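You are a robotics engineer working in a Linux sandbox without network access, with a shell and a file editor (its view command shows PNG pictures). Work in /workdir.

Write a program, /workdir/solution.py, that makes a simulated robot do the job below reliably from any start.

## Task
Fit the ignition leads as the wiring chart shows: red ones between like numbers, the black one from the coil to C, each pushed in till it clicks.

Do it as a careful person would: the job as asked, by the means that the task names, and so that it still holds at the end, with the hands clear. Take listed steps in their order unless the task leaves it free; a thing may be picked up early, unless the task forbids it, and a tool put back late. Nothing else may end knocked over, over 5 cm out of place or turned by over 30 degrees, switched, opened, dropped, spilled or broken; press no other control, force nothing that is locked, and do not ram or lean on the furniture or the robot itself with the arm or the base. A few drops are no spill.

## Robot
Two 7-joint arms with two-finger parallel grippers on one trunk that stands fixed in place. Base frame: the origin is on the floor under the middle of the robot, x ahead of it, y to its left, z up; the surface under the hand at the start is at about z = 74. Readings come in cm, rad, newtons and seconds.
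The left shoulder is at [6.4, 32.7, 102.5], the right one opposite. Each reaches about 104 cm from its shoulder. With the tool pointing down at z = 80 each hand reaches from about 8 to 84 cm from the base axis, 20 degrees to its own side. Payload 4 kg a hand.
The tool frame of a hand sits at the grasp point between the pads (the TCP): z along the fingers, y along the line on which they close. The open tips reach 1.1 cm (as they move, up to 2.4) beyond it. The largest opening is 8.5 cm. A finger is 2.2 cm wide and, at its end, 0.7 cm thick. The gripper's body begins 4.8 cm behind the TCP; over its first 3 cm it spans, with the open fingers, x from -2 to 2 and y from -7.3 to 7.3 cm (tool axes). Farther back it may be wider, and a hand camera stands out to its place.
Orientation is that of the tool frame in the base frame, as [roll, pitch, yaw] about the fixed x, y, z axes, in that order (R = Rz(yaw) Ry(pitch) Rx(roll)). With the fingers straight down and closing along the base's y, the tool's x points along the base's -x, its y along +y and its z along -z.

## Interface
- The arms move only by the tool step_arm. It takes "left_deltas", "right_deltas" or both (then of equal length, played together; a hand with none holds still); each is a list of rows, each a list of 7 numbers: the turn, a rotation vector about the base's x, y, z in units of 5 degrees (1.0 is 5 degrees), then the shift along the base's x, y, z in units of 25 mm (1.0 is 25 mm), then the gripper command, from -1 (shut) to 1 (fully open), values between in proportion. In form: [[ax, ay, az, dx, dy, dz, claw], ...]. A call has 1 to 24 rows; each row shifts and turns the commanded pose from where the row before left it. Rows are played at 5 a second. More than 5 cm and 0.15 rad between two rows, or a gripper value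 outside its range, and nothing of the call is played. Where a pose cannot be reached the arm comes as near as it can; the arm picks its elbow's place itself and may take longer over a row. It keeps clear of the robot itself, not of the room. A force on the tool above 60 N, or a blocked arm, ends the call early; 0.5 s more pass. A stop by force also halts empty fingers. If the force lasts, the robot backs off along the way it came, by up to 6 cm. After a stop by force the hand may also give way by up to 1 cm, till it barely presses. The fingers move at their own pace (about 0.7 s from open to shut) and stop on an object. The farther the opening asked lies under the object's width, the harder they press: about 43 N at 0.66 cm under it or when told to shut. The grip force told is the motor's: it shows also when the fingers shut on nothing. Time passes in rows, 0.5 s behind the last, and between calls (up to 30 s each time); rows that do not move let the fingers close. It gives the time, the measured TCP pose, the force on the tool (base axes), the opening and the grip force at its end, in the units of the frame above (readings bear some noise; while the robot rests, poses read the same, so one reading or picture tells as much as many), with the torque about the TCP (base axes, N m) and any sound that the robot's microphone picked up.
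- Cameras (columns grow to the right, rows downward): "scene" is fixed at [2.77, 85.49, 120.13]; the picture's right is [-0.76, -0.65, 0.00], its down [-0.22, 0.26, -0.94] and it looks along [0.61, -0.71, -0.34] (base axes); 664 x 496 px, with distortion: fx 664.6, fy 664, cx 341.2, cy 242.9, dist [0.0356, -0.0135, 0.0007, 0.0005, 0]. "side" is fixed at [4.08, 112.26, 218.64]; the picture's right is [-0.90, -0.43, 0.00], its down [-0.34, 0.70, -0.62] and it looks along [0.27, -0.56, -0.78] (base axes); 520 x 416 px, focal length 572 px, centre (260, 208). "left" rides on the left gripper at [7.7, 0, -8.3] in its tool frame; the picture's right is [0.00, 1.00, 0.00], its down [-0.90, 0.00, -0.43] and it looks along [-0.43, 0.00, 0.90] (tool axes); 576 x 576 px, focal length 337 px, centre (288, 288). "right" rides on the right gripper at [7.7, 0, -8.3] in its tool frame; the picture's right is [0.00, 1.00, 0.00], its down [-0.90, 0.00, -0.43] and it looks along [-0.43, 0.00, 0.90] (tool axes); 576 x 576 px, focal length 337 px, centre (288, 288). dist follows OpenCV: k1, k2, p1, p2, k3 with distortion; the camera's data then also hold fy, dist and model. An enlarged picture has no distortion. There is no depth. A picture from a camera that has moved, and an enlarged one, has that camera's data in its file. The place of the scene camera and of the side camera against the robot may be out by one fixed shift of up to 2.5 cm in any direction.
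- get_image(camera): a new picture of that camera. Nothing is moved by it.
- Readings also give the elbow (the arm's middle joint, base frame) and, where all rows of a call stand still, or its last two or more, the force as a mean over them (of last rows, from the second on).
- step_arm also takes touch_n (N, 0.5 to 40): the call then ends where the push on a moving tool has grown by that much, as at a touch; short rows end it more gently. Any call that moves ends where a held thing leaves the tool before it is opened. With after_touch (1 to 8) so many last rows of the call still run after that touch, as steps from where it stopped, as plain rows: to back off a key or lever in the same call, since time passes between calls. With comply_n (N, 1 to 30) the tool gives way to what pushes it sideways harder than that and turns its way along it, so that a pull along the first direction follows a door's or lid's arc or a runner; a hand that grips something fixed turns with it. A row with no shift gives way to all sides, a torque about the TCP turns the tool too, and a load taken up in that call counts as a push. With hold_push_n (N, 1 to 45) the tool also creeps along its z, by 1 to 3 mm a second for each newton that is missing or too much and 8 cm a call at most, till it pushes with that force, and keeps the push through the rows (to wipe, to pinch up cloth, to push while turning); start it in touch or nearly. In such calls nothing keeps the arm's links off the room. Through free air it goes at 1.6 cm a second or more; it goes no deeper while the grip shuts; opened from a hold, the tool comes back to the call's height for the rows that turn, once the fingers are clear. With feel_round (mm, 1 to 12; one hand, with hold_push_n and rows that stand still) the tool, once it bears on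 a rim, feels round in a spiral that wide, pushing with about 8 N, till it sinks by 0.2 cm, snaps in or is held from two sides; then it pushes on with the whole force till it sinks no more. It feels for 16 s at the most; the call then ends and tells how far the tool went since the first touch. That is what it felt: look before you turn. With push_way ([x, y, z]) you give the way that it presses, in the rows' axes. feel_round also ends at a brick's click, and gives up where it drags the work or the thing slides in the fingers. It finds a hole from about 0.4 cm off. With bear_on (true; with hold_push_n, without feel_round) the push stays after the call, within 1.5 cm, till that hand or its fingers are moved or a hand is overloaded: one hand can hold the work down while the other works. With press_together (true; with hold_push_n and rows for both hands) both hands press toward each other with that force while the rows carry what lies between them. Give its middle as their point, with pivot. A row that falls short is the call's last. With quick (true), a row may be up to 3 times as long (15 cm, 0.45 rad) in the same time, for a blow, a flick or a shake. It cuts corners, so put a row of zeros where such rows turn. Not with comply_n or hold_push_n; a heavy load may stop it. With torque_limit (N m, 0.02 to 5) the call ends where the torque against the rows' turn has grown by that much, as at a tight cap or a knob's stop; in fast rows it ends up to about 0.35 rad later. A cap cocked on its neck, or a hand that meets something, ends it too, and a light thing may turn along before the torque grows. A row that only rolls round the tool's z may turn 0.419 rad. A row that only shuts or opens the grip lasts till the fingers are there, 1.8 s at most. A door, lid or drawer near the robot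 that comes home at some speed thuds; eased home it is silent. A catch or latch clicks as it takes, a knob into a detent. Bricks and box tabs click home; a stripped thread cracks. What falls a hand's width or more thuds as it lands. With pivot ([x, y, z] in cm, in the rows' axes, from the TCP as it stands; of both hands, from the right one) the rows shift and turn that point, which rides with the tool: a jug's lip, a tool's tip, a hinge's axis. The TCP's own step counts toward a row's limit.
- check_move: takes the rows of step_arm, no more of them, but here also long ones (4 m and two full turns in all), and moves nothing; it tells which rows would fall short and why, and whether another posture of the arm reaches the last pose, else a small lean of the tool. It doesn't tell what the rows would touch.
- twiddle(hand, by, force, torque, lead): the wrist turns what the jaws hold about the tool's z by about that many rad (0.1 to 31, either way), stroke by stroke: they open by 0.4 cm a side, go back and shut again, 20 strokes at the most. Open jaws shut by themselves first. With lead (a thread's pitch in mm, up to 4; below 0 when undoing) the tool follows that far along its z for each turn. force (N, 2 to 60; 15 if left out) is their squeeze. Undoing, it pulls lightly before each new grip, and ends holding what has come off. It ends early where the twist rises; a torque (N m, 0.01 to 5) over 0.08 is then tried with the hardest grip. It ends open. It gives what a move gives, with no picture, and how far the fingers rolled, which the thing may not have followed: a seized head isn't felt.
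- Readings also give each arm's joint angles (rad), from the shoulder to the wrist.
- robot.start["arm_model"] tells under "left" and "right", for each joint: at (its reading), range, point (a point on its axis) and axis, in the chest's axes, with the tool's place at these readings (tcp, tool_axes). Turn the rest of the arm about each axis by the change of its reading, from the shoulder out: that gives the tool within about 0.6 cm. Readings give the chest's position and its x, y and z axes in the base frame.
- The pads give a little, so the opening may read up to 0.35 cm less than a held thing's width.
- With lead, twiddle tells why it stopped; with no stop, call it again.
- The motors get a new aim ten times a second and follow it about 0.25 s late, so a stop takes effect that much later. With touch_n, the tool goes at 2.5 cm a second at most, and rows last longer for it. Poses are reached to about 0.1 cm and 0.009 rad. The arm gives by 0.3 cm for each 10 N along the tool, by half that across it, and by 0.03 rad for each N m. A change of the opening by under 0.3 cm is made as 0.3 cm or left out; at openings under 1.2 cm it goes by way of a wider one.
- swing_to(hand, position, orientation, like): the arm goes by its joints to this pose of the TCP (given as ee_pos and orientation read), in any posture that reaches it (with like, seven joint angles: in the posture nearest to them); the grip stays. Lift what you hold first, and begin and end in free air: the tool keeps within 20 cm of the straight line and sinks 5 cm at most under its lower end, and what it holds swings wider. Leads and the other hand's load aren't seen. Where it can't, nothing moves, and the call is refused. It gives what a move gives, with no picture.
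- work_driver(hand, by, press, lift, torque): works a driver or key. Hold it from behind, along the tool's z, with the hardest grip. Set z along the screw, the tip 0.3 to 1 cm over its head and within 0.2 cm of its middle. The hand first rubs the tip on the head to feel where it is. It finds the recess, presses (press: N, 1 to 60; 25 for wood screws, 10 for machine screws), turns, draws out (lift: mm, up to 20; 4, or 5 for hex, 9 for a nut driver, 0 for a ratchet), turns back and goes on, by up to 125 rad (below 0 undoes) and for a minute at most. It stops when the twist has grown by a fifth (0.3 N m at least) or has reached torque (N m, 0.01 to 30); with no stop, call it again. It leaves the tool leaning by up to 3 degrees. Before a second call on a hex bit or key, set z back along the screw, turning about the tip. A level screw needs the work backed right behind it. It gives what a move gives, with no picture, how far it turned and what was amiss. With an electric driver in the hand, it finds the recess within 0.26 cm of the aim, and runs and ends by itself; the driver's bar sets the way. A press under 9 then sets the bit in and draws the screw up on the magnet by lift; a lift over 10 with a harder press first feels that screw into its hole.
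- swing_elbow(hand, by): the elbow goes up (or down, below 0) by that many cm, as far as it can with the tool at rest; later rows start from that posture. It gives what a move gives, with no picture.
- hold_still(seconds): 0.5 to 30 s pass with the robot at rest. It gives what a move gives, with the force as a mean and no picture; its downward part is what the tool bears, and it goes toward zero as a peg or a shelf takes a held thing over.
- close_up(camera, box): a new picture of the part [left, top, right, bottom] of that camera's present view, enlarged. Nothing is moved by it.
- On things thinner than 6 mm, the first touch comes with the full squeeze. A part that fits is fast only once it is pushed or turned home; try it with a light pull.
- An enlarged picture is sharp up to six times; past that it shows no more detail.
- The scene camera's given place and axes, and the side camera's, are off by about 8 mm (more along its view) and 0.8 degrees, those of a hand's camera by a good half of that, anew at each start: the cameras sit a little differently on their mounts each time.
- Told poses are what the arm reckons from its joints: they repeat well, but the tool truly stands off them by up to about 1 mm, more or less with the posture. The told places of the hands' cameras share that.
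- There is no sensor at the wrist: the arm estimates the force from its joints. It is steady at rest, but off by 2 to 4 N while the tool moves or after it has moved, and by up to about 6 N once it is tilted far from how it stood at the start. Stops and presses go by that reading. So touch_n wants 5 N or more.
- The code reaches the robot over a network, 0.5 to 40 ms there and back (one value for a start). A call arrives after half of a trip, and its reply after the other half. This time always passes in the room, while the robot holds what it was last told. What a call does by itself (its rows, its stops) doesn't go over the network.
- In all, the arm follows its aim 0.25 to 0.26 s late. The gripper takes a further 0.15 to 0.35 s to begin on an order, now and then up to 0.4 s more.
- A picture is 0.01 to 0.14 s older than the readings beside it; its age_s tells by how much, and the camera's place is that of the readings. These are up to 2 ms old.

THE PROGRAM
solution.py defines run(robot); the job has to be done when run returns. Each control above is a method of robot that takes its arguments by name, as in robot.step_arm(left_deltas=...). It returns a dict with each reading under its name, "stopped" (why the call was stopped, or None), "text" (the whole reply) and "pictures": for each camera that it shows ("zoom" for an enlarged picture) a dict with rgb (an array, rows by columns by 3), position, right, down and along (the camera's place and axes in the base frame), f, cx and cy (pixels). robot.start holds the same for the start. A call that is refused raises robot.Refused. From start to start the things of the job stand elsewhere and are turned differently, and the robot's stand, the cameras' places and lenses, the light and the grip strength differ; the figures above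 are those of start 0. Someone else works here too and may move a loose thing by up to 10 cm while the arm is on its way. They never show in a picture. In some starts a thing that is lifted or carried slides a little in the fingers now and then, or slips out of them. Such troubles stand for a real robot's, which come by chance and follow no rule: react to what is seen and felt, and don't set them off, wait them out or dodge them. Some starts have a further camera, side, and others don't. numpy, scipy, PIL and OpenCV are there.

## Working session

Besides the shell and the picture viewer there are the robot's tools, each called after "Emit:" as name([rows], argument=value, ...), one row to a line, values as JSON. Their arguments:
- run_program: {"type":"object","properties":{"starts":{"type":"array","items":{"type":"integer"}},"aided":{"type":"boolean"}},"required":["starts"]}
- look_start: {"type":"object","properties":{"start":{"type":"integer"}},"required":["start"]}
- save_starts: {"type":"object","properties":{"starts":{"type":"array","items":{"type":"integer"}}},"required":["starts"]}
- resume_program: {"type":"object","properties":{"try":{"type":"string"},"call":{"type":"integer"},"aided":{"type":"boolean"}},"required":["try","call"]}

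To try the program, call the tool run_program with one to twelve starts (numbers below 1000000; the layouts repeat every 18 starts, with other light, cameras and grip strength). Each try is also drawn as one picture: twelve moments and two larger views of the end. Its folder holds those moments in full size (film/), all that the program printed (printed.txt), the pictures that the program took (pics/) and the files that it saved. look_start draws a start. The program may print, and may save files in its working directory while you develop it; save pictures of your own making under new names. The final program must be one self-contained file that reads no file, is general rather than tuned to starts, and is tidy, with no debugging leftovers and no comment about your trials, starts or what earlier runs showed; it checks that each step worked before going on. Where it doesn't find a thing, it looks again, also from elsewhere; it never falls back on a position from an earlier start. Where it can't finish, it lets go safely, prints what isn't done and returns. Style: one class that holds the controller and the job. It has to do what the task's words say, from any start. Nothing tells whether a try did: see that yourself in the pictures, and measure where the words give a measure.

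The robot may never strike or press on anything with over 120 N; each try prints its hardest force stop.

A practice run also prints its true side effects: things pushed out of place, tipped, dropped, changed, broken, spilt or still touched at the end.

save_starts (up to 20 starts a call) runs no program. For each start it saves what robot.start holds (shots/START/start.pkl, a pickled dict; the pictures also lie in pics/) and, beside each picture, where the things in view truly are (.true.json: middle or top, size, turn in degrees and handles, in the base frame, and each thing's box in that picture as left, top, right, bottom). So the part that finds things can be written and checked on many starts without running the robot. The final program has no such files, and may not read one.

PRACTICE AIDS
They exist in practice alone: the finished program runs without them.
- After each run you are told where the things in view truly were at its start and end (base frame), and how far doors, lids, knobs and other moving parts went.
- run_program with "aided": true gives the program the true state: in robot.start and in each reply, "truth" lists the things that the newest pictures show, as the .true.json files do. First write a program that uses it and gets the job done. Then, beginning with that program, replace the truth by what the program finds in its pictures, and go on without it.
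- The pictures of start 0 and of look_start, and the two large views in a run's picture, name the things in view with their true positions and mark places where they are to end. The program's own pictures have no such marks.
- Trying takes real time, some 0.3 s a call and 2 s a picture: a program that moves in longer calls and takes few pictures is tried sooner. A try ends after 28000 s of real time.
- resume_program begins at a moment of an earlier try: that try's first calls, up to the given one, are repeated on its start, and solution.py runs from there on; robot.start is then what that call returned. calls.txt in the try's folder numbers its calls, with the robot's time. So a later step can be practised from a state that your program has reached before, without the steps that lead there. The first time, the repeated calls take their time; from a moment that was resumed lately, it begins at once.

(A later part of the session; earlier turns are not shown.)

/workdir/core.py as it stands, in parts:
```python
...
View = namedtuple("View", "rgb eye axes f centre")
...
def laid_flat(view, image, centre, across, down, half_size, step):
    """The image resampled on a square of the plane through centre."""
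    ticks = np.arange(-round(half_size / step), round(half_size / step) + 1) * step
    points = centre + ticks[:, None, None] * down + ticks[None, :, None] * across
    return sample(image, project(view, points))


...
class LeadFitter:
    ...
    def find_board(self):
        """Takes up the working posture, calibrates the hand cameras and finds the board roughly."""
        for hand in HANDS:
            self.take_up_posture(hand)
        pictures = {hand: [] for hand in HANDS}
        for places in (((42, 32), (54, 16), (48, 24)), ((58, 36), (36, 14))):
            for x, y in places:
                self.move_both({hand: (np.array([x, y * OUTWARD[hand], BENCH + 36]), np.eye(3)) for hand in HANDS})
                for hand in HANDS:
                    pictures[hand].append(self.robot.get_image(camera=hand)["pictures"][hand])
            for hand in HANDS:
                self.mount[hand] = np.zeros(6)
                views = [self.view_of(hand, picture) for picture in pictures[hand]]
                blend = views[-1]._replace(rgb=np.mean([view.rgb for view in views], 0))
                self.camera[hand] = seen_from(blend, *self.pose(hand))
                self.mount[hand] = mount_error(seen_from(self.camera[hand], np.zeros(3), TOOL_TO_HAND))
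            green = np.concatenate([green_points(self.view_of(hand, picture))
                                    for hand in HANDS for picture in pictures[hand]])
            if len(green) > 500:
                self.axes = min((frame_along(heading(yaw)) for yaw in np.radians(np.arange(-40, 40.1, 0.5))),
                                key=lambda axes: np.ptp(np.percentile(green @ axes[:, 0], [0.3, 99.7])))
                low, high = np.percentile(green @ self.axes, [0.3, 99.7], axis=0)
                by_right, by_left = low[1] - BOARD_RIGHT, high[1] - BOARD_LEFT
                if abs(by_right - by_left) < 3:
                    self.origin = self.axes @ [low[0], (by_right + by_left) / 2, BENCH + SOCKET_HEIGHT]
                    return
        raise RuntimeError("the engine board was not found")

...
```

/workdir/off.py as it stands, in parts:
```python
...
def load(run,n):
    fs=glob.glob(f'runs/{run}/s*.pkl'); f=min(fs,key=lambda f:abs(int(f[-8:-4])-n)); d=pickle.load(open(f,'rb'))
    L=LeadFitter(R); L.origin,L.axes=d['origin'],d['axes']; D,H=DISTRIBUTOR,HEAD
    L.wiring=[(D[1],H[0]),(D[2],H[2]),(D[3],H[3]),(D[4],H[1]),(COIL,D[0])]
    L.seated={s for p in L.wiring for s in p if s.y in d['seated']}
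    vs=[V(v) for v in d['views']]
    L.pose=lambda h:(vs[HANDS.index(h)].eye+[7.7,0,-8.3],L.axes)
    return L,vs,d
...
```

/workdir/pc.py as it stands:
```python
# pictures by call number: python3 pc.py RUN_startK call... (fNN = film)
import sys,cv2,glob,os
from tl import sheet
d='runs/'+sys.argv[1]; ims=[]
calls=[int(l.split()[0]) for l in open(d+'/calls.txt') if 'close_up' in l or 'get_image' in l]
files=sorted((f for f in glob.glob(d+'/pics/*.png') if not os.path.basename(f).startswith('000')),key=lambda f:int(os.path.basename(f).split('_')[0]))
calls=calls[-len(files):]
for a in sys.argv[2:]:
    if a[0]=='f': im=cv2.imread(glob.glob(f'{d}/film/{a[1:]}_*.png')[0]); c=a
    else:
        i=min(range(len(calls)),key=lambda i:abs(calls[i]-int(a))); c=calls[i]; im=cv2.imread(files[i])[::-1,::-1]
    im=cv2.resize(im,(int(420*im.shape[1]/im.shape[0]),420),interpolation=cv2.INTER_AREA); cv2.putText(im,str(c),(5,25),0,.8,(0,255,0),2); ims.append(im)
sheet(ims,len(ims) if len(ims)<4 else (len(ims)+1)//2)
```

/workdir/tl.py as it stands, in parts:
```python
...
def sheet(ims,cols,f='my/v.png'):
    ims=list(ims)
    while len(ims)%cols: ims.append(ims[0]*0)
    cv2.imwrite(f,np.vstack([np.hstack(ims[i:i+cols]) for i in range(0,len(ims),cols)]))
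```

View /workdir/runs/027_start205/film.png

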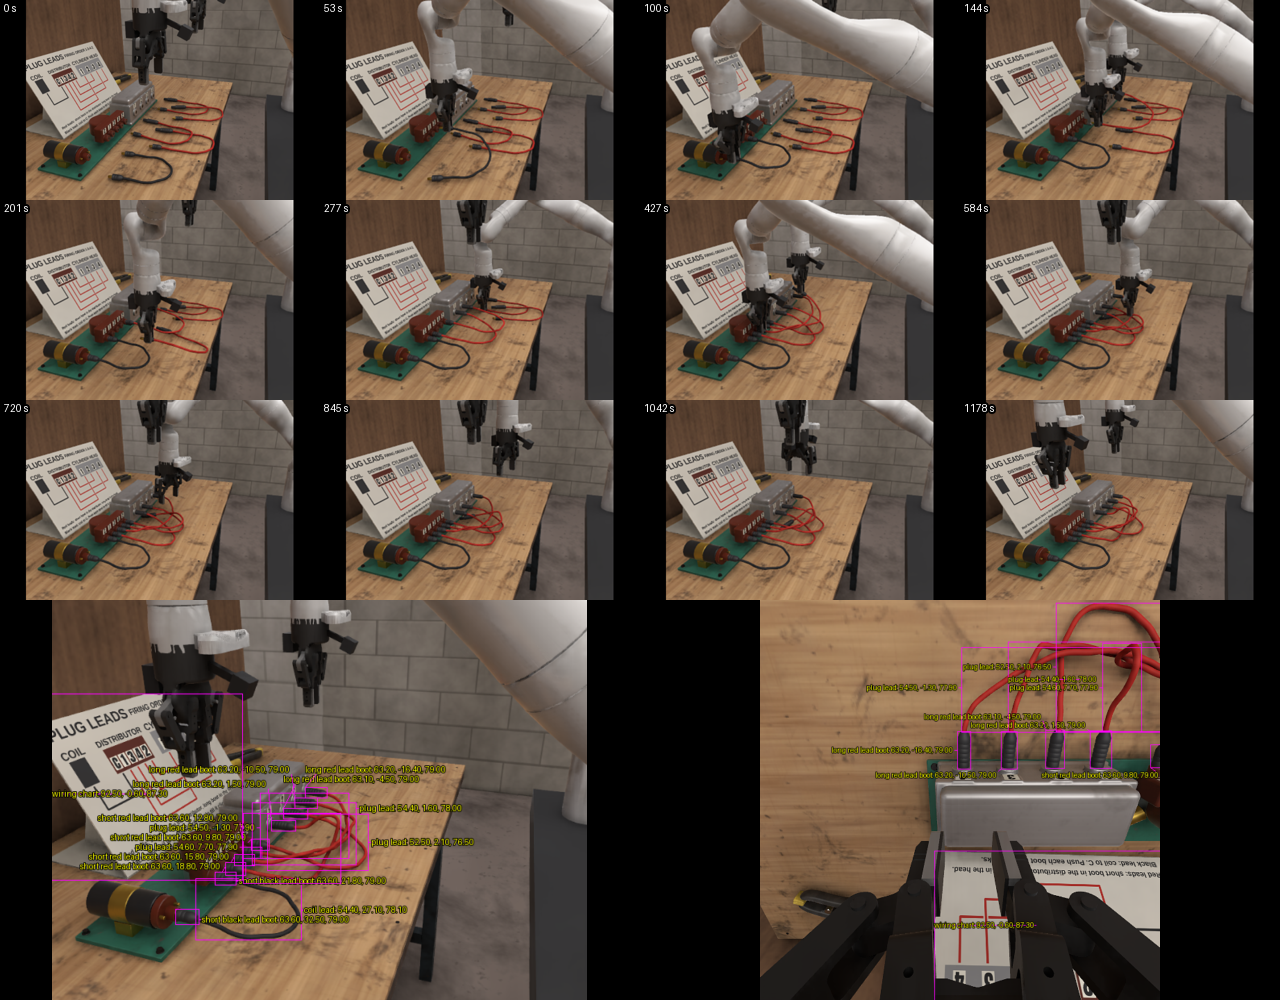

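```bash
cd /workdir && ls runs/027_start205/pics | head -20 && cat runs/027_start205/pics/020_*.json && cat off.py && cat tl.py | head -40 && python3 - <<'E'
L=[l.split() for l in open('/workdir/runs/027_start205/calls.txt')]
run=0
for l in L:
    if l[3]=='close_up':
        run+=1
        if run==8: print(l[0],l[1],end=' | ')
    else: run=0
E
```

```text
000_left.json
000_left.png
000_right.json
000_right.png
000_scene.json
000_scene.png
000_side.json
000_side.png
006_left.json
006_left.png
007_right.json
007_right.png
009_left.json
009_left.png
010_right.json
010_right.png
012_left.json
012_left.png
013_right.json
013_right.png
{"position": [51.61, -7.37, 101.29], "right": [0.0072, 1.0, 0.0077], "down": [0.9028, -0.0098, 0.4301], "along": [0.4301, 0.0038, -0.9028], "f": 575.7, "cx": 280.3, "cy": 235.9, "age_s": 0.026}import sys,glob
from tl import *
class R: start={}
def load(run,n):
    fs=glob.glob(f'runs/{run}/s*.pkl'); f=min(fs,key=lambda f:abs(int(f[-8:-4])-n)); d=pickle.load(open(f,'rb'))
    L=LeadFitter(R); L.origin,L.axes=d['origin'],d['axes']; D,H=DISTRIBUTOR,HEAD
    L.wiring=[(D[1],H[0]),(D[2],H[2]),(D[3],H[3]),(D[4],H[1]),(COIL,D[0])]
    L.seated={s for p in L.wiring for s in p if s.y in d['seated']}
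    vs=[V(v) for v in d['views']]
    L.pose=lambda h:(vs[HANDS.index(h)].eye+[7.7,0,-8.3],L.axes)
    return L,vs,d
def bs(b): return f"{'L' if b.shape==LONG else 'S' if b.colour==RED else 'K'}{b.at} y{np.degrees(yaw_of(b.way)):.0f}"
if __name__=='__main__':
    import core
    L,vs,d=load(sys.argv[1],int(sys.argv[2]))
    o=core.spot_boots
    def sp(*a):
        r=o(*a); print([(round(float(s),2),bs(b)) for s,b in r]); return r
    core.spot_boots=sp
    B=L.loose_boots(vs); print('true',[bs(b) for b in tboots(d['truth']) if b.at[2]<78])
    print([[bs(b) for b in l.boots] for c in (BLACK,RED) for l in L.pair_up(vs,B,c)])
    sheet([cv2.resize(bgr(v),(700,700),interpolation=cv2.INTER_AREA) for v in vs],2)
import pickle,numpy as np,cv2
from core import *
np.set_printoptions(precision=2,suppress=True,linewidth=200)
def V(d): return View(**d)._replace(rgb=d['rgb'].astype(np.float32))
def bgr(v): return np.ascontiguousarray(np.clip(v.rgb,0,255).astype(np.uint8)[::-1,::-1,::-1])
def tboots(T):
    out=[]
    for t in T:
        if 'boot' in t['name']:
            u=heading(np.radians(t['yaw']+90),np.radians(t['tilt']-90)); sh=LONG if 'long' in t['name'] else SHORT
            out.append(Boot(sh,RED if 'red' in t['name'] else BLACK,np.array(t['centre'])+[0,0,.03]+u*(sh.body-sh.nose)/2,u))
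    return out
def sheet(ims,cols,f='my/v.png'):
    ims=list(ims)
    while len(ims)%cols: ims.append(ims[0]*0)
    cv2.imwrite(f,np.vstack([np.hstack(ims[i:i+cols]) for i in range(0,len(ims),cols)]))
26 37.7 | 65 73.0 | 104 108.6 | 183 182.4 | 262 263.8 | 289 296.8 | 370 379.9 | 436 464.0 | 458 498.6 | 479 521.0 | 510 571.0 | 533 601.7 | 555 630.0 | 577 660.2 | 609 698.0 | 632 727.3 | 654 755.0 | 677 786.8 | 699 815.6 | 722 847.3 | 745 879.5 | 768 911.3 | 791 946.4 | 814 976.4 | 837 1011.1 | 861 1045.7 | 884 1074.6 | 902 1091.7 | 954 1150.5 | 
```

```bash
cd /workdir && cat > ws.py <<'E'
# stitched surveys of a run without dev logs: python3 ws.py RUN_startK xs yC call...
import sys,cv2,glob,os,json
from tl import *
d='runs/'+sys.argv[1]; xs,yC=map(float,sys.argv[2:4])
calls=[int(l.split()[0]) for l in open(d+'/calls.txt') if 'close_up' in l or 'get_image' in l]
files=sorted((f for f in glob.glob(d+'/pics/*.png') if not os.path.basename(f).startswith('000')),key=lambda f:int(os.path.basename(f).split('_')[0]))
calls=calls[-len(files):]
def view(i):
    j=json.load(open(files[i][:-3]+'json')); T=[cv2.imread(files[i+k]) for k in range(4)]
    rgb=np.vstack([np.hstack(T[:2]),np.hstack(T[2:])])[...,::-1].astype(np.float32)
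    return View(rgb,np.array(j['position']),np.stack([j[k] for k in('right','down','along')],1),j['f'],np.array([j['cx'],j['cy']]))
ims=[]
for a in sys.argv[4:]:
    i=calls.index(int(a)); c=np.array([xs-12,yC-18,74.4])
    v=view(i-3); im=laid_flat(v,v.rgb,c,np.array([0,-1.,0]),np.array([-1.,0,0]),30,.14)[80:340]
    im=np.clip(im[...,::-1],0,255).astype(np.uint8).copy(); cv2.putText(im,a,(5,25),0,.8,(0,255,0),2); ims.append(im)
sheet(ims,3)
E
python3 ws.py 027_start205 64.5 21.8 262 289 370 436 458 479 510 533 555 577 609 632
```

```text
(no output)
```

View /workdir/my/v.png

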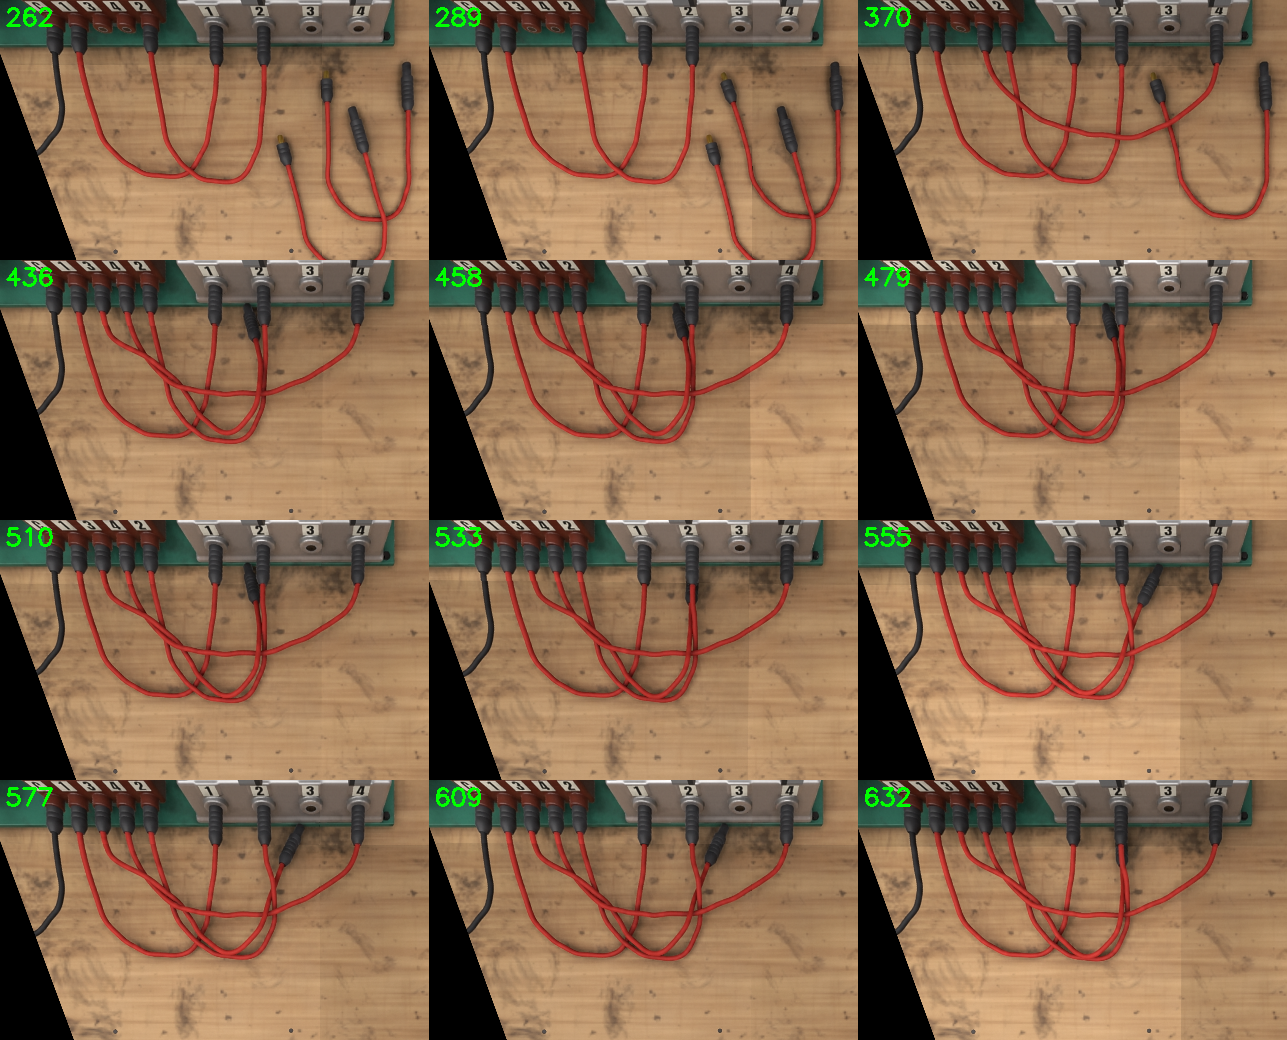

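```bash
cd /workdir && python3 ws.py 027_start205 64.5 21.8 654 677 699 722 745 768 791 814 837 861 884 902 && sed -n 370,436p runs/027_start205/calls.txt | awk '{printf "%s:%s:%s ",$1,$2,substr($4,1,1)}'
```

```text
370:379.9:c 371:384.2:s 372:387.2:s 373:387.2:c 374:388.2:s 375:388.2:c 376:389.0:s 377:391.8:s 378:391.8:c 379:393.2:s 380:394.9:s 381:394.9:c 382:396.7:s 383:397.6:s 384:400.5:s 385:400.5:c 386:401.5:s 387:401.5:c 388:402.4:s 389:405.1:s 390:405.1:c 391:406.5:s 392:409.0:s 393:409.0:c 394:411.0:s 395:413.7:s 396:414.4:s 397:417.0:s 398:417.0:c 399:418.3:s 400:419.1:s 401:419.8:s 402:420.5:s 403:421.3:s 404:422.0:s 405:422.7:s 406:423.4:s 407:424.2:s 408:424.9:s 409:425.6:s 410:426.6:s 411:428.1:s 412:429.4:s 413:430.2:s 414:432.1:s 415:437.2:s 416:437.9:s 417:440.4:s 418:440.4:c 419:441.9:s 420:443.7:s 421:445.2:s 422:449.8:s 423:451.5:s 424:452.8:s 425:455.1:s 426:456.8:s 427:461.9:s 428:463.6:s 429:463.6:c 430:463.7:c 431:463.7:c 432:463.8:c 433:463.8:c 434:463.9:c 435:463.9:c 436:464.0:c 
```

View /workdir/my/v.png

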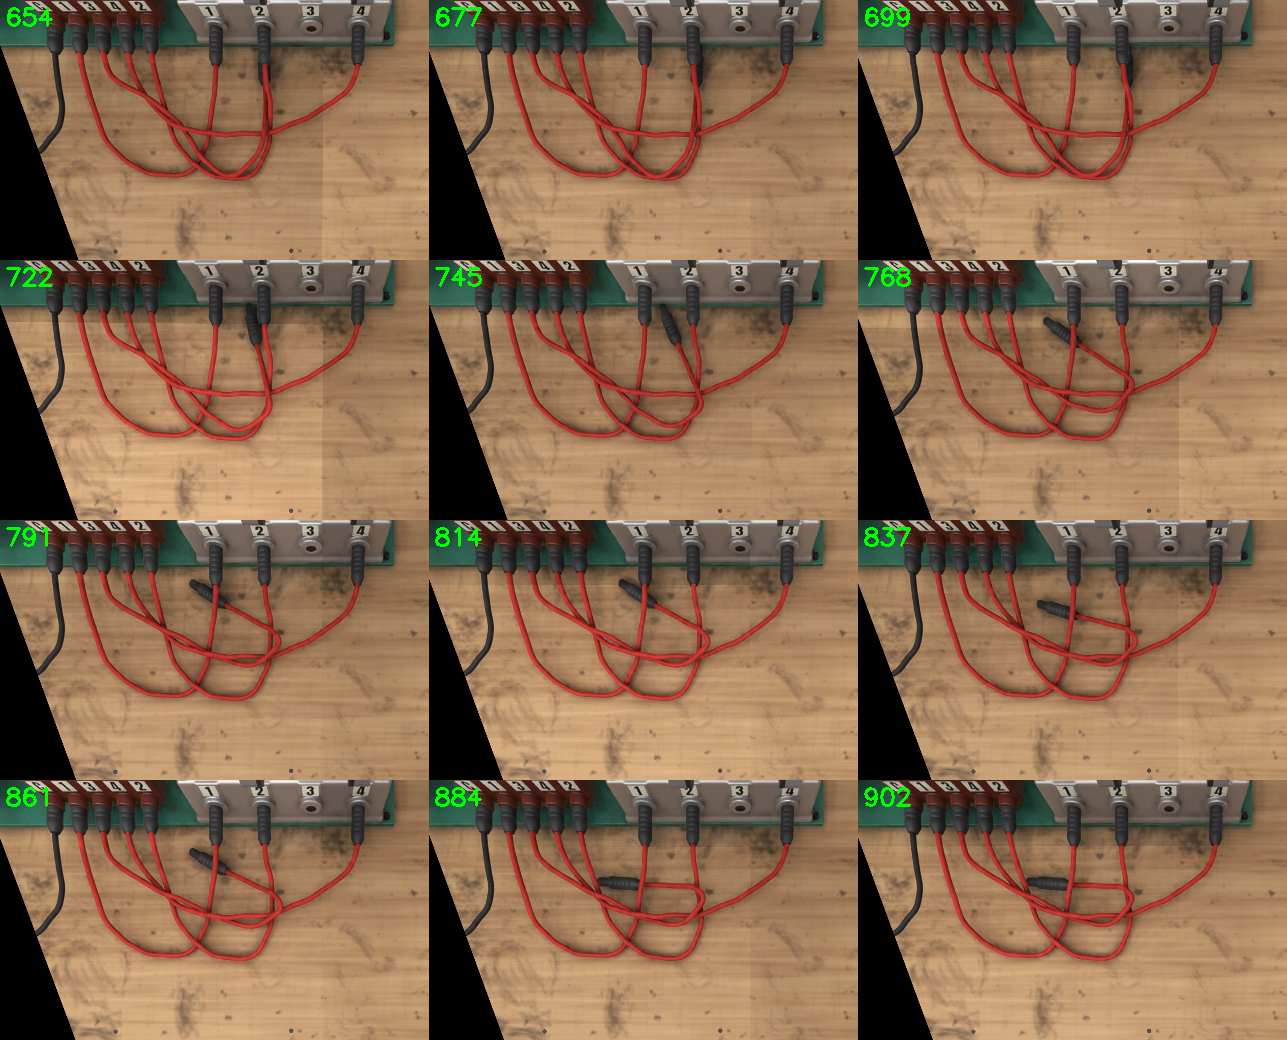

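```bash
cd /workdir && python3 pc.py 027_start205 378 381 390 393 398 418
```

```text
(no output)
```

View /workdir/my/v.png

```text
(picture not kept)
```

```bash
cd /workdir && grep -h "grip BAD" runs/0*/log.txt | sed 's/  */ /g' | cut -c1-200; echo; grep -h "grip ok" runs/0*/log.txt | sed 's/  */ /g' | grep -E -- '-> .* p(-?[1-9][0-9]|-?[6-9]) \[' | cut -c1-170 | head -40; grep -h "grip ok" runs/0*/log.txt | wc -l
```

```text
 [38 t58] grip BAD K[ 1.4 -0. -2.52] y-0 p3 -> K[ 1.46 -0.02 -2.51] y0 p6 [0.84] true K[ 1.01 0.03 -1.94] y1 p-0
 [151 t175] grip BAD L[ 1.9 0. -2.43] y0 p-4 -> L[ 1.97 -0.01 -2.49] y0 p-3 [0.98] true L[ 1.99 0.06 -2.48] y0 p-3
 [432 t452] grip BAD L[ 1.84 0. -1.83] y-0 p-1 -> L[ 1.77 -0.05 -2.19] y-0 p12 [0.68, 1.0] true L[ 1.66 -0.09 -2.1 ] y-5 p12
 [146 t174] grip BAD L[ 1.94 -0. -2.14] y-0 p-3 -> L[ 1.16 0.05 -2.77] y-0 p-1 [0.27, 0.92] true L[ 1.13 0.01 -2.79] y-1 p-1
 [723 t779] grip BAD L[ 1.75 -0. -3.02] y0 p-28 -> L[ 1.76 -0.01 -3.07] y-0 p-28 [0.95] true L[ 1.66 0.06 -3.07] y1 p-29
 [235 t252] grip BAD L[ 1.8 -0. -1.32] y0 p15 -> L[ 1.74 0.01 -1.23] y0 p14 [1.0] true L[ 1.71 -0.12 -1.19] y-0 p13
 [152 t171] grip BAD L[ 1.97 -0. -1.77] y-0 p1 -> L[ 1.5 -0.02 -1.73] y0 p-27 [0.22, 0.43] true L[ 0.8 -0.13 -1.7 ] y-16 p41
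 [566 t640] grip BAD S[ 1.5 -0. -1.56] y0 p8 -> S[ 1.6 0.03 -2.16] y0 p6 [0.62, 0.98] true S[ 1.52 -0.02 -2.08] y0 p5
 [363 t382] grip BAD S[ 1.44 -0. -1.69] y-0 p8 -> S[ 1.09 -0.02 -1.87] y0 p12 [0.29, 1.0] true S[ 1.01 -0.05 -1.85] y-2 p12
 [403 t444] grip BAD S[ 1.27 -0. -2.54] y0 p-29 -> S[ 1.3 0.01 -2.55] y-0 p-29 [0.98] true S[ 1.18 0.05 -2.54] y0 p-29
 [467 t516] grip BAD S[ 1.35 -0. -2.44] y0 p-24 -> S[ 1.37 0. -2.46] y0 p-24 [0.9] true S[ 1.29 0.09 -2.41] y1 p-24
 [523 t575] grip BAD S[ 1.39 -0. -2.48] y0 p-25 -> S[ 1.46 -0. -2.47] y0 p-24 [0.95] true S[ 1.24 0.04 -2.33] y2 p-25
 [555 t616] grip BAD S[ 1.36 0. -2.47] y-0 p-25 -> S[ 1.41 -0. -2.49] y-0 p-24 [0.82] true S[ 1.36 0.02 -2.54] y0 p-24
 [587 t657] grip BAD S[ 1.32 0. -2.42] y0 p-25 -> S[ 1.32 -0.03 -2.44] y0 p-24 [0.9] true S[ 1.33 0.02 -2.45] y1 p-24
 [619 t698] grip BAD S[ 1.31 0. -2.41] y0 p-25 -> S[ 1.3 -0.02 -2.43] y0 p-25 [0.93] true S[ 1.22 0. -2.47] y1 p-26
 [651 t738] grip BAD S[ 1.27 0. -2.43] y0 p-25 -> S[ 1.35 0.01 -2.45] y-0 p-24 [0.92] true S[ 1.15 0.07 -2.42] y2 p-25
 [682 t777] grip BAD S[ 1.39 -0. -2.47] y-0 p-24 -> S[ 1.43 0.02 -2.49] y0 p-24 [1.0] true S[ 1.28 0.11 -2.49] y1 p-25
 [160 t184] grip BAD L[ 1.92 0. -1.83] y-0 p-3 -> L[ 1.16 -0.01 -1.97] y0 p-2 [0.46, 0.99] true L[ 1.05 0.03 -1.88] y1 p-2
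 [668 t728] grip BAD S[ 1.23 -0. -2. ] y-0 p-11 -> S[ 1.17 -0.03 -2.01] y-0 p-12 [0.91] true S[ 1.08 -0.06 -1.95] y0 p-11
 [283 t323] grip BAD S[ 1.48 0. -1.89] y0 p-1 -> S[ 1.49 -0.01 -1.87] y0 p10 [0.98] true S[ 1.43 -0.16 -1.7 ] y-10 p10
 [397 t450] grip BAD S[ 1.5 0. -1.86] y0 p0 -> S[ 1.52 0.03 -1.77] y-0 p19 [1.0] true S[ 1.31 -0.42 -1.58] y-25 p18
 [518 t579] grip BAD S[ 1.24 -0. -1.89] y-0 p1 -> S[ 1.17 -0.01 -1.9 ] y0 p0 [0.96] true S[ 1.13 -0.01 -1.92] y-0 p-0
 [713 t800] grip BAD S[ 1.62 -0.04 -1.86] y0 p-4 -> S[ 2.49 -0.02 -2.84] y-0 p2 [0.49, 0.68] true S[ 0.72 -0.13 -0.99] y-57 p79
 [766 t867] grip BAD S[ 1.42 -0. -2.18] y-0 p-1 -> S[ 1.31 -0.03 -2.56] y0 p-6 [0.63, 1.0] true S[ 1.31 -0. -2.53] y2 p-5

 [390 t409] grip ok S[ 1.53 0. -1.9 ] y-0 p-6 -> S[ 1.47 0.02 -1.9 ] y-0 p-9 [0.92] true S[ 1.51 0.05 -1.99] y2 p-8
 [326 t360] grip ok L[ 1.87 -0. -1.9 ] y-0 p1 -> L[ 1.92 -0.01 -1.76] y-0 p6 [0.99] true L[ 1.75 0.04 -1.62] y-0 p4
 [328 t361] grip ok L[ 1.92 -0.01 -1.76] y-0 p6 -> L[ 1.87 -0.01 -1.7 ] y-0 p6 [1.0] true L[ 1.79 0.06 -1.64] y-0 p5
 [493 t503] grip ok L[ 1.93 0. -1.83] y-0 p5 -> L[ 1.9 -0.03 -1.84] y0 p6 [0.99] true L[ 1.97 0.01 -1.75] y-1 p5
 [717 t769] grip ok S[ 1.54 0. -1.85] y0 p-2 -> S[ 1.49 0.01 -1.88] y-0 p-7 [1.0] true S[ 1.41 0.07 -1.88] y2 p-6
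 [719 t770] grip ok S[ 1.49 0.01 -1.88] y-0 p-7 -> S[ 1.46 -0.01 -1.88] y0 p-7 [0.98] true S[ 1.41 0. -1.89] y0 p-7
 [128 t143] grip ok S[ 1.5 0. -1.78] y-0 p-0 -> S[ 1.55 0. -1.8 ] y-0 p6 [0.96] true S[ 1.67 -0.11 -1.75] y-2 p6
 [130 t144] grip ok S[ 1.55 0. -1.8 ] y-0 p6 -> S[ 1.57 0. -1.82] y0 p6 [0.98] true S[ 1.61 -0.1 -1.71] y-1 p6
 [617 t695] grip ok S[ 1.52 -0. -1.92] y0 p-3 -> S[ 1.44 -0.02 -1.96] y0 p-6 [1.0] true S[ 1.44 0.08 -1.9 ] y3 p-5
 [336 t338] grip ok L[ 1.87 -0. -2.02] y0 p-6 -> L[ 1.87 -0.01 -2.04] y0 p-6 [1.0] true L[ 1.85 0.09 -2.13] y1 p-7
 [395 t395] grip ok S[ 1.51 -0. -2.24] y-0 p-15 -> S[ 1.55 0.05 -2.28] y-0 p-15 [0.98] true S[ 1.55 -0.02 -2.33] y0 p-14
 [422 t450] grip ok S[ 1.54 0. -1.92] y-0 p-2 -> S[ 1.34 -0.02 -1.95] y0 p-6 [0.78] true S[ 1.27 0.04 -2. ] y2 p-6
 [424 t451] grip ok S[ 1.34 -0.02 -1.95] y0 p-6 -> S[ 1.35 -0.04 -1.96] y0 p-6 [0.98] true S[ 1.29 0.05 -1.98] y1 p-6
 [712 t810] grip ok S[ 1.35 -0. -2.47] y0 p-25 -> S[ 1.42 -0.01 -2.49] y-0 p-23 [0.9] true S[ 1.26 0.05 -2.45] y1 p-24
 [666 t727] grip ok S[ 1.46 0. -1.96] y0 p-2 -> S[ 1.23 -0. -2. ] y-0 p-11 [1.0] true S[ 1.13 -0. -1.99] y2 p-11
 [354 t412] grip ok L[ 1.86 -0. -2.09] y-0 p-7 -> L[ 1.57 0. -2.13] y0 p-6 [1.0] true L[ 1.52 0.05 -2.07] y-0 p-7
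 [826 t942] grip ok S[ 1.42 0. -2.2 ] y-0 p-14 -> S[ 1.48 0.02 -2.21] y0 p-14 [0.98] true S[ 1.56 0.1 -2.29] y1 p-12
 [155 t170] grip ok L[ 1.89 -0. -2.05] y-0 p-7 -> L[ 1.92 0.02 -2.06] y0 p-7 [1.0] true L[ 1.81 0.09 -1.98] y1 p-7
 [219 t234] grip ok S[ 1.57 0. -1.97] y0 p-7 -> S[ 1.58 -0. -1.97] y0 p-7 [1.0] true S[ 1.55 0. -2. ] y1 p-6
492
```

```bash
cd /workdir && for r in 012 013 014 015 016 017 018 019 021 022 023 024 025 026; do for d in runs/${r}_*; do [ -f $d/log.txt ] && { h=$(grep -c 'hack\|HACK\|random' $d/solution.py); grep -h "left the tool" $d/log.txt | sed "s/  */ /g; s/the held thing left the tool//; s/^/$(basename $d) h$h/" | cut -c1-170; }; done; done | head -70; cat hack1.py; cat res.py
```

```text
012_start7 h0 ! 289 311.3 ['stopped in row 6 (left hand): ; the commanded pose is now the '] [('left', [49.47, -6.56, 82.67], [-0.2, -0.3, -1.3], 0.0)]
012_start7 h0 ! 399 430.8 ['heard: thud', 'stopped in row 7 (right hand): ; the commanded pose is now the'] [('left', [58.07, -6.1, 85.99], [0.7, -0.3, -1.8], 1.56), ('ri
012_start7 h0 ! 400 431.7 ['stopped in row 1 (right hand): ; the commanded pose is now the'] [('right', [58.44, -23.61, 87.88], [-2.0, -0.7, -1.0], 0.0)]
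014_start14 h0 ! 196 210.2 ['stopped in row 6 (left hand): ; the commanded pose is now the '] [('left', [46.04, 0.63, 83.43], [-0.3, -0.4, -0.4], 0.0)]
014_start16 h0 ! 79 100.7 ['stopped in row 7 (right hand): ; the commanded pose is now the'] [('left', [57.7, -9.9, 85.0], [1.2, -0.2, -1.2], 1.56), ('right', [54.46, -28
016_start19 h2 ! 233 247.3 ['stopped in row 6 (left hand): ; the commanded pose is now the '] [('left', [44.86, 31.01, 83.5], [0.5, -0.6, -2.8], 0.0)]
016_start19 h2 ! 700 754.1 ['heard: thud, thud', 'stopped in row 4 (right hand): ; the commanded pose is now the'] [('left', [37.34, 39.74, 113.08], [-0.3, 0.0, -3.5], 2.
016_start21 h2 ! 272 289.8 ['stopped in row 6 (left hand): ; the commanded pose is now the '] [('left', [61.84, 24.13, 83.38], [1.3, -0.9, 0.1], 0.0)]
016_start21 h2 ! 367 383.9 ['stopped in row 5 (left hand): ; the commanded pose is now the '] [('left', [60.9, 24.07, 82.42], [0.5, -2.0, 0.5], 0.0)]
016_start23 h2 ! 617 650.1 ['stopped in row 3 (left hand): ; the commanded pose is now the '] [('left', [48.59, 9.41, 86.05], [1.1, 0.3, 0.2], 0.0)]
016_start26 h2 ! 500 513.8 ['stopped in row 4 (left hand): ; the commanded pose is now the '] [('left', [54.61, 37.49, 85.97], [0.0, 0.9, 1.1], 0.0)]
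021_start104 h0 ! 333 354.4 ['heard: thud', 'stopped in row 7 (left hand): ; the commanded pose is now the '] [('left', [45.8, 1.52, 86.01], [-0.8, -1.1, 0.6], 0.0), ('ri
021_start104 h0 ! 494 544.6 ['stopped in row 5 (left hand): ; the commanded pose is now the '] [('left', [47.89, 8.85, 83.24], [-1.0, -0.4, 0.4], 0.0)]
024_start109 h0 ! 38 58.1 ['stopped in row 6 (right hand): ; the commanded pose is now the'] [('right', [36.37, -0.54, 83.55], [-0.4, 0.0, -2.0], 0.0)]
024_start109 h0 ! 427 464.6 ['stopped in row 6 (left hand): ; the commanded pose is now the '] [('left', [43.22, -23.28, 83.52], [1.1, 1.2, -0.3], 0.0)]
026_start117 h0 ! 64 78.0 ['stopped in row 5 (left hand): ; the commanded pose is now the '] [('left', [43.46, -4.63, 81.18], [0.8, -0.2, -0.7], 0.0)]
026_start117 h0 ! 87 99.4 ['heard: thud', 'stopped in row 6 (left hand): ; the commanded pose is now the '] [('left', [43.7, -4.63, 83.6], [1.0, 0.3, 0.4], 0.0)]
026_start117 h0 ! 190 198.6 ['stopped in row 2 (right hand): ; the commanded pose is now the'] [('right', [45.03, -29.45, 78.98], [0.1, 1.1, -2.2], 0.0)]
class Dev(Dev):
    half=set(); crossed=False
    def push(s,h,hole):
        y=round(s.in_board(hole)[1])
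        if y in (0,-6,-26,11) and y not in s.half:
            s.half.add(y); s.move(h,s.pose(h)[0]+[{0:1.3,-6:1.0,-26:1.9,11:1.2}[y],0,0],stride=.2); s.play({h:[s.row(h,[-.2,0,0])]*2}); return True
        return super().push(h,hole)
    def fit(s,l,p):
        o=[k for k in s.leads if k is not l and k.boots[0].colour==RED and not k.sockets and k.boots[1].at[1]<l.boots[1].at[1]]
        if not s.crossed and COIL not in p and o:
            s.crossed=True; k=max(o,key=lambda k:k.boots[1].at[1]); l.boots[1],k.boots[1]=k.boots[1],l.boots[1]; s.leads=[x for x in s.leads if x is not k]; log('! CROSSING')
        super().fit(l,p)
# python3 res.py RUN_startK call  -> appends resume state to solution.py (seated = that of the next survey)
import sys,re,glob,pickle
run,n=sys.argv[1],int(sys.argv[2])
f=[f for f in sorted(glob.glob(f'runs/{run}/s*.pkl')) if int(f[-8:-4])>=n][0]; d=pickle.load(open(f,'rb'))
l=open(f'runs/{run}/log.txt').readline(); m=[eval(x) for x in re.findall(r'array\((\[.*?\])\)',l)]
open('solution.py','a').write('\nRES='+repr(dict(n=n,origin=d['origin'].tolist(),axes=d['axes'].tolist(),seated=d['seated'],mount=m))+'\n')
```

```bash
cd /workdir && grep -h " push " runs/026*/log.txt | sed 's/  */ /g' | cut -c1-200 | head -24; grep -h "MISSED" runs/0*/log.txt | sed 's/  */ /g' | cut -c1-220 | head
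```

```text
 [149 t163] push ok hole [-0.01 -9.01 -0.01] maxF 22 end [ 1.34 -0. -0.01] [-0.1 0.6 0.2] 0.1:-0 0.3:-0 0.3:4 0.4:6 0.4:9 0.8:9 0.8:12 0.8:15 0.9:19 0.9:22 1.3:18 1.3:0
 [173 t183] push ok hole [ 0.03 -38.31 0.05] maxF 29 end [ 2.15 0.02 -0.15] [-3.7 1.8 -1.6] 0.0:1 0.2:2 0.4:1 0.7:2 0.8:5 0.9:9 1.4:4 1.5:7 1.5:10 1.6:12 1.6:17 1.6:21 1.7:26 1.7:29 2.1:24 2.2:4
 [232 t244] push ok hole [ 0.02 -12.03 0.02] maxF 19 end [ 1.32 -0.01 -0.02] [-2.2 1.8 -2.1] 0.1:-1 0.2:0 0.3:2 0.4:6 0.7:7 0.7:10 0.8:12 0.8:16 0.9:19 1.3:16 1.3:2
 [255 t264] push ok hole [ 0.03 -26.34 0.03] maxF 18 end [ 2.1 -0.01 -0.07] [-1.2 0.8 -1.1] 0.0:1 0.2:1 0.6:0 0.7:3 0.8:6 1.1:5 1.3:6 1.4:7 1.5:9 1.6:14 1.7:18 2.1:14 2.1:1
 [310 t318] push ok hole [ 0. -3.02 0. ] maxF 23 end [ 1.37 0.03 -0.05] [-0.4 0.9 0.1] 0.0:-0 0.2:0 0.3:4 0.4:7 0.5:10 0.8:10 0.8:14 0.9:18 0.9:20 0.9:23 1.4:20 1.4:0
 [334 t339] push ok hole [ 0.02 -20.32 0.02] maxF 20 end [ 2.09 -0.02 -0.02] [-1.2 2.1 -2.5] 0.0:1 0.3:2 0.5:1 0.6:2 0.7:6 0.8:9 1.3:6 1.4:9 1.5:12 1.5:14 1.6:17 1.6:20 2.1:17 2.1:1
 [374 t382] push ok hole [ 0.01 -0.04 0.01] maxF 15 end [ 1.33 0.05 -0.03] [-1.3 0.2 -2.5] 0.0:-1 0.2:-0 0.3:3 0.5:6 0.7:4 0.8:8 0.9:11 0.9:15 1.3:14 1.3:1
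 [414 t419] push ok hole [ 0. 10.7 0. ] maxF 18 end [ 1.35 0.04 -0.03] [-1.7 0.1 -4. ] 0.0:-1 0.3:0 0.4:4 0.5:7 0.7:6 0.8:10 0.8:12 0.9:16 1.0:15 1.3:18 1.3:2
 [467 t478] push ok hole [-0. -6.04 -0. ] maxF 11 end [ 1.38 0.01 -0.01] [-1.9 1.1 -1.4] -0.0:-1 0.2:-0 0.4:4 0.5:4 0.7:5 0.8:8 0.9:10 1.2:10 1.4:11 1.4:2
 [493 t500] push ok hole [ 0.02 -32.34 0.02] maxF 36 end [ 2.12 0. -0.14] [-2.2 2.2 -4.7] -0.0:1 0.3:2 0.5:2 0.6:4 0.8:5 1.1:4 1.3:5 1.4:8 1.5:10 1.6:14 1.6:17 1.6:22 1.7:27 1.7:31 1.8:33 1.9:35 2.0:3
 [52 t65] push ok hole [-0. 0.05 -0. ] maxF 14 end [ 1.29 -0.01 0. ] [-2.8 -1.6 0.4] 0.0:-1 0.2:0 0.4:2 0.5:3 0.7:6 0.7:9 0.8:12 0.9:14 1.3:13 1.3:3
 [92 t101] push ok hole [ 0.01 10.74 0.01] maxF 22 end [ 1.33 -0. -0.03] [-2.4 -2.1 -2.6] 0.1:1 0.2:4 0.2:8 0.4:9 0.7:9 0.7:11 0.8:14 0.9:19 0.9:22 1.3:18 1.3:2
 [151 t159] push ok hole [-0. -5.95 -0. ] maxF 25 end [ 1.3 -0.02 0.03] [-2.7 -3.5 -1.7] 0.1:-0 0.2:3 0.3:5 0.3:8 0.4:10 0.7:11 0.7:15 0.8:18 0.9:22 0.9:25 1.3:22 1.3:3
 [177 t185] push ok hole [ 0. -32.25 0.01] maxF 15 end [ 2.03 -0.02 -0.07] [-3. 1.1 -1.8] 0.0:1 0.3:3 0.5:2 0.6:5 0.8:7 1.2:4 1.4:7 1.4:9 1.5:13 1.6:15 2.0:11 2.0:3
 [237 t242] push ok hole [-0.02 -2.95 -0.02] maxF 24 end [ 1.26 -0.02 0.03] [-0.6 -2.2 0.5] 0.1:-0 0.2:2 0.3:5 0.3:7 0.4:11 0.7:12 0.7:15 0.7:18 0.8:20 0.8:24 1.3:20 1.3:1
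 [262 t269] push ok hole [ 0.01 -20.25 0.02] maxF 19 end [ 2.08 -0.04 -0.04] [-3.5 2.4 -3.3] -0.0:2 0.2:2 0.5:0 0.6:4 0.7:5 0.8:8 1.3:4 1.4:6 1.5:10 1.5:13 1.5:17 1.6:19 2.1:16 2.1:4
 [316 t324] push ok hole [ 0. -11.95 0. ] maxF 15 end [ 1.26 -0.02 0.04] [-2. -0.8 -0.8] 0.1:0 0.2:3 0.2:6 0.5:7 0.7:6 0.8:10 0.8:12 0.9:15 1.3:13 1.3:2
 [342 t352] push ok hole [ 0.01 -26.27 0.01] maxF 25 end [ 2.09 -0.02 -0.03] [-4.1 -1.5 -2.8] 0.0:3 0.3:4 0.3:7 0.6:5 0.7:9 0.8:10 1.3:6 1.4:8 1.4:12 1.5:15 1.5:17 1.5:21 1.6:25 2.0:21 2.1:4
 [421 t431] push ok hole [ 0. -8.99 0. ] maxF 12 end [ 1.31 -0.01 -0. ] [-3.2 -2.3 -0.3] 0.1:-1 0.2:-1 0.4:2 0.6:4 0.7:6 0.8:8 0.9:12 1.1:11 1.3:12 1.3:3
 [441 t449] push ok hole [ 0.01 -38.25 0.01] maxF 13 end [ 2.01 -0.02 0.02] [-3.2 0.9 -3.9] 0.1:0 0.3:1 0.5:1 0.6:4 0.9:4 1.2:4 1.3:6 1.4:10 1.5:12 1.8:11 2.0:13 2.0:3
 [140 t150] push ok hole [ 0. -2.93 -0. ] maxF 23 end [ 1.34 -0. 0. ] [-0.9 -1.6 -3.2] 0.0:1 0.3:3 0.3:7 0.4:10 0.5:13 0.8:10 0.8:14 0.8:18 0.9:21 0.9:23 1.3:20 1.3:1
 [162 t170] push ok hole [ -0.02 -20.25 -0.03] maxF 15 end [ 1.97 -0.01 -0.07] [-3.5 0.6 -1.2] -0.0:2 0.2:2 0.5:1 0.7:4 0.8:7 1.1:3 1.4:4 1.4:7 1.5:10 1.6:15 2.0:11 2.0:4
 [295 t310] push ok hole [-0. -5.91 -0.01] maxF 16 end [ 1.21 -0.01 -0.03] [-0.6 -0.7 -3.8] 0.0:1 0.2:3 0.2:7 0.4:8 0.7:8 0.8:11 0.8:14 0.9:16 1.2:14 1.2:1
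 [317 t330] push ok hole [ -0.02 -32.27 -0.02] maxF 21 end [ 2.05 -0.01 -0.06] [ 1.8 3.4 -3. ] 0.0:0 0.3:0 0.3:5 0.7:3 0.8:5 1.0:6 1.3:4 1.4:7 1.5:11 1.6:14 1.6:16 1.8:20 1.9:21 2.0:-2
 [254 t253] push MISSED hole [0. 0. 0.] maxF 45 end [ 1.1 0.06 -0.16] [-5.8 0.3 2.2] -0.0:5 0.1:4 0.3:7 0.3:11 0.4:13 0.7:16 0.8:19 0.8:22 0.8:25 0.8:28 0.9:32 0.9:36 0.9:40 1.0:40 1.1:40 1.1:40 1.2:41 1.1:43 1.1:43 1.1:
 [281 t274] push MISSED hole [-0.01 0.02 -0.02] maxF 45 end [ 0.93 0. -0.21] [-6.2 -0.6 0.1] 0.0:3 0.0:7 0.0:9 0.0:14 0.0:18 0.0:24 0.8:12 0.8:17 0.8:21 0.9:27 0.9:30 0.9:34 1.0:38 1.0:42 1.0:43 1.0:44 1.0:44 1.1:44 1.1:
 [308 t294] push MISSED hole [-0.04 0.01 -0.05] maxF 46 end [ 0.81 0.02 -0.22] [-6.3 0.9 1.5] -0.0:4 0.2:5 0.2:7 0.4:9 0.5:12 0.7:10 0.8:13 0.8:17 0.8:22 0.9:25 0.9:29 0.9:33 1.0:35 1.0:39 1.0:41 1.0:43 1.0:44 1.0:44 1.0
 [1057 t1152] push MISSED hole [ -0. -12. 0.] maxF 42 end [ 1.37 0.04 -0.25] [-3. 0.1 -2.4] 1.0:5 1.0:10 1.0:14 1.1:16 1.3:17 1.3:22 1.3:27 1.3:30 1.3:34 1.3:38 1.3:39 1.3:39 1.4:39 1.4:40 1.4:40 1.4:41 1.4:42 1.4:3
 [168 t175] push MISSED hole [ 0.03 -32.23 0.03] maxF 26 end [ 0.22 -0.01 0.02] [-3.6 1.2 -1.2] 0.1:2 0.2:4 0.2:8 0.2:15 0.2:19 0.2:22 0.2:26 0.2:4
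 [569 t598] push MISSED hole [ 0. -12. 0.] maxF 40 end [ 1.21 0.06 -0.18] [-2.8 2. 1.8] 1.1:6 1.2:10 1.1:15 1.2:18 1.2:23 1.1:28 1.1:30 1.1:32 1.1:34 1.2:36 1.2:37 1.2:38 1.2:39 1.2:40 1.2:40 1.2:40 1.2:3
 [710 t797] push MISSED hole [ 0.01 -12.01 0.01] maxF 43 end [ 1.49 -0.05 -0.73] [-2.5 1.9 3.6] 0.1:2 0.3:3 0.5:5 0.5:9 0.6:12 0.8:13 0.9:15 0.9:18 1.0:22 1.0:26 1.0:29 1.0:32 1.1:34 1.1:39 1.1:40 1.2:40 1.3:40 1.3:41 1.
 [1128 t1290] push MISSED hole [ 0. -9. 0.] maxF 44 end [ 1.43 -0.04 -0.13] [-6.1 2.4 4.3] 1.1:6 1.1:11 1.1:14 1.1:16 1.3:19 1.3:22 1.3:26 1.4:30 1.4:34 1.4:37 1.4:40 1.4:41 1.4:42 1.4:43 1.4:43 1.4:43 1.4:44 1.4:6
```

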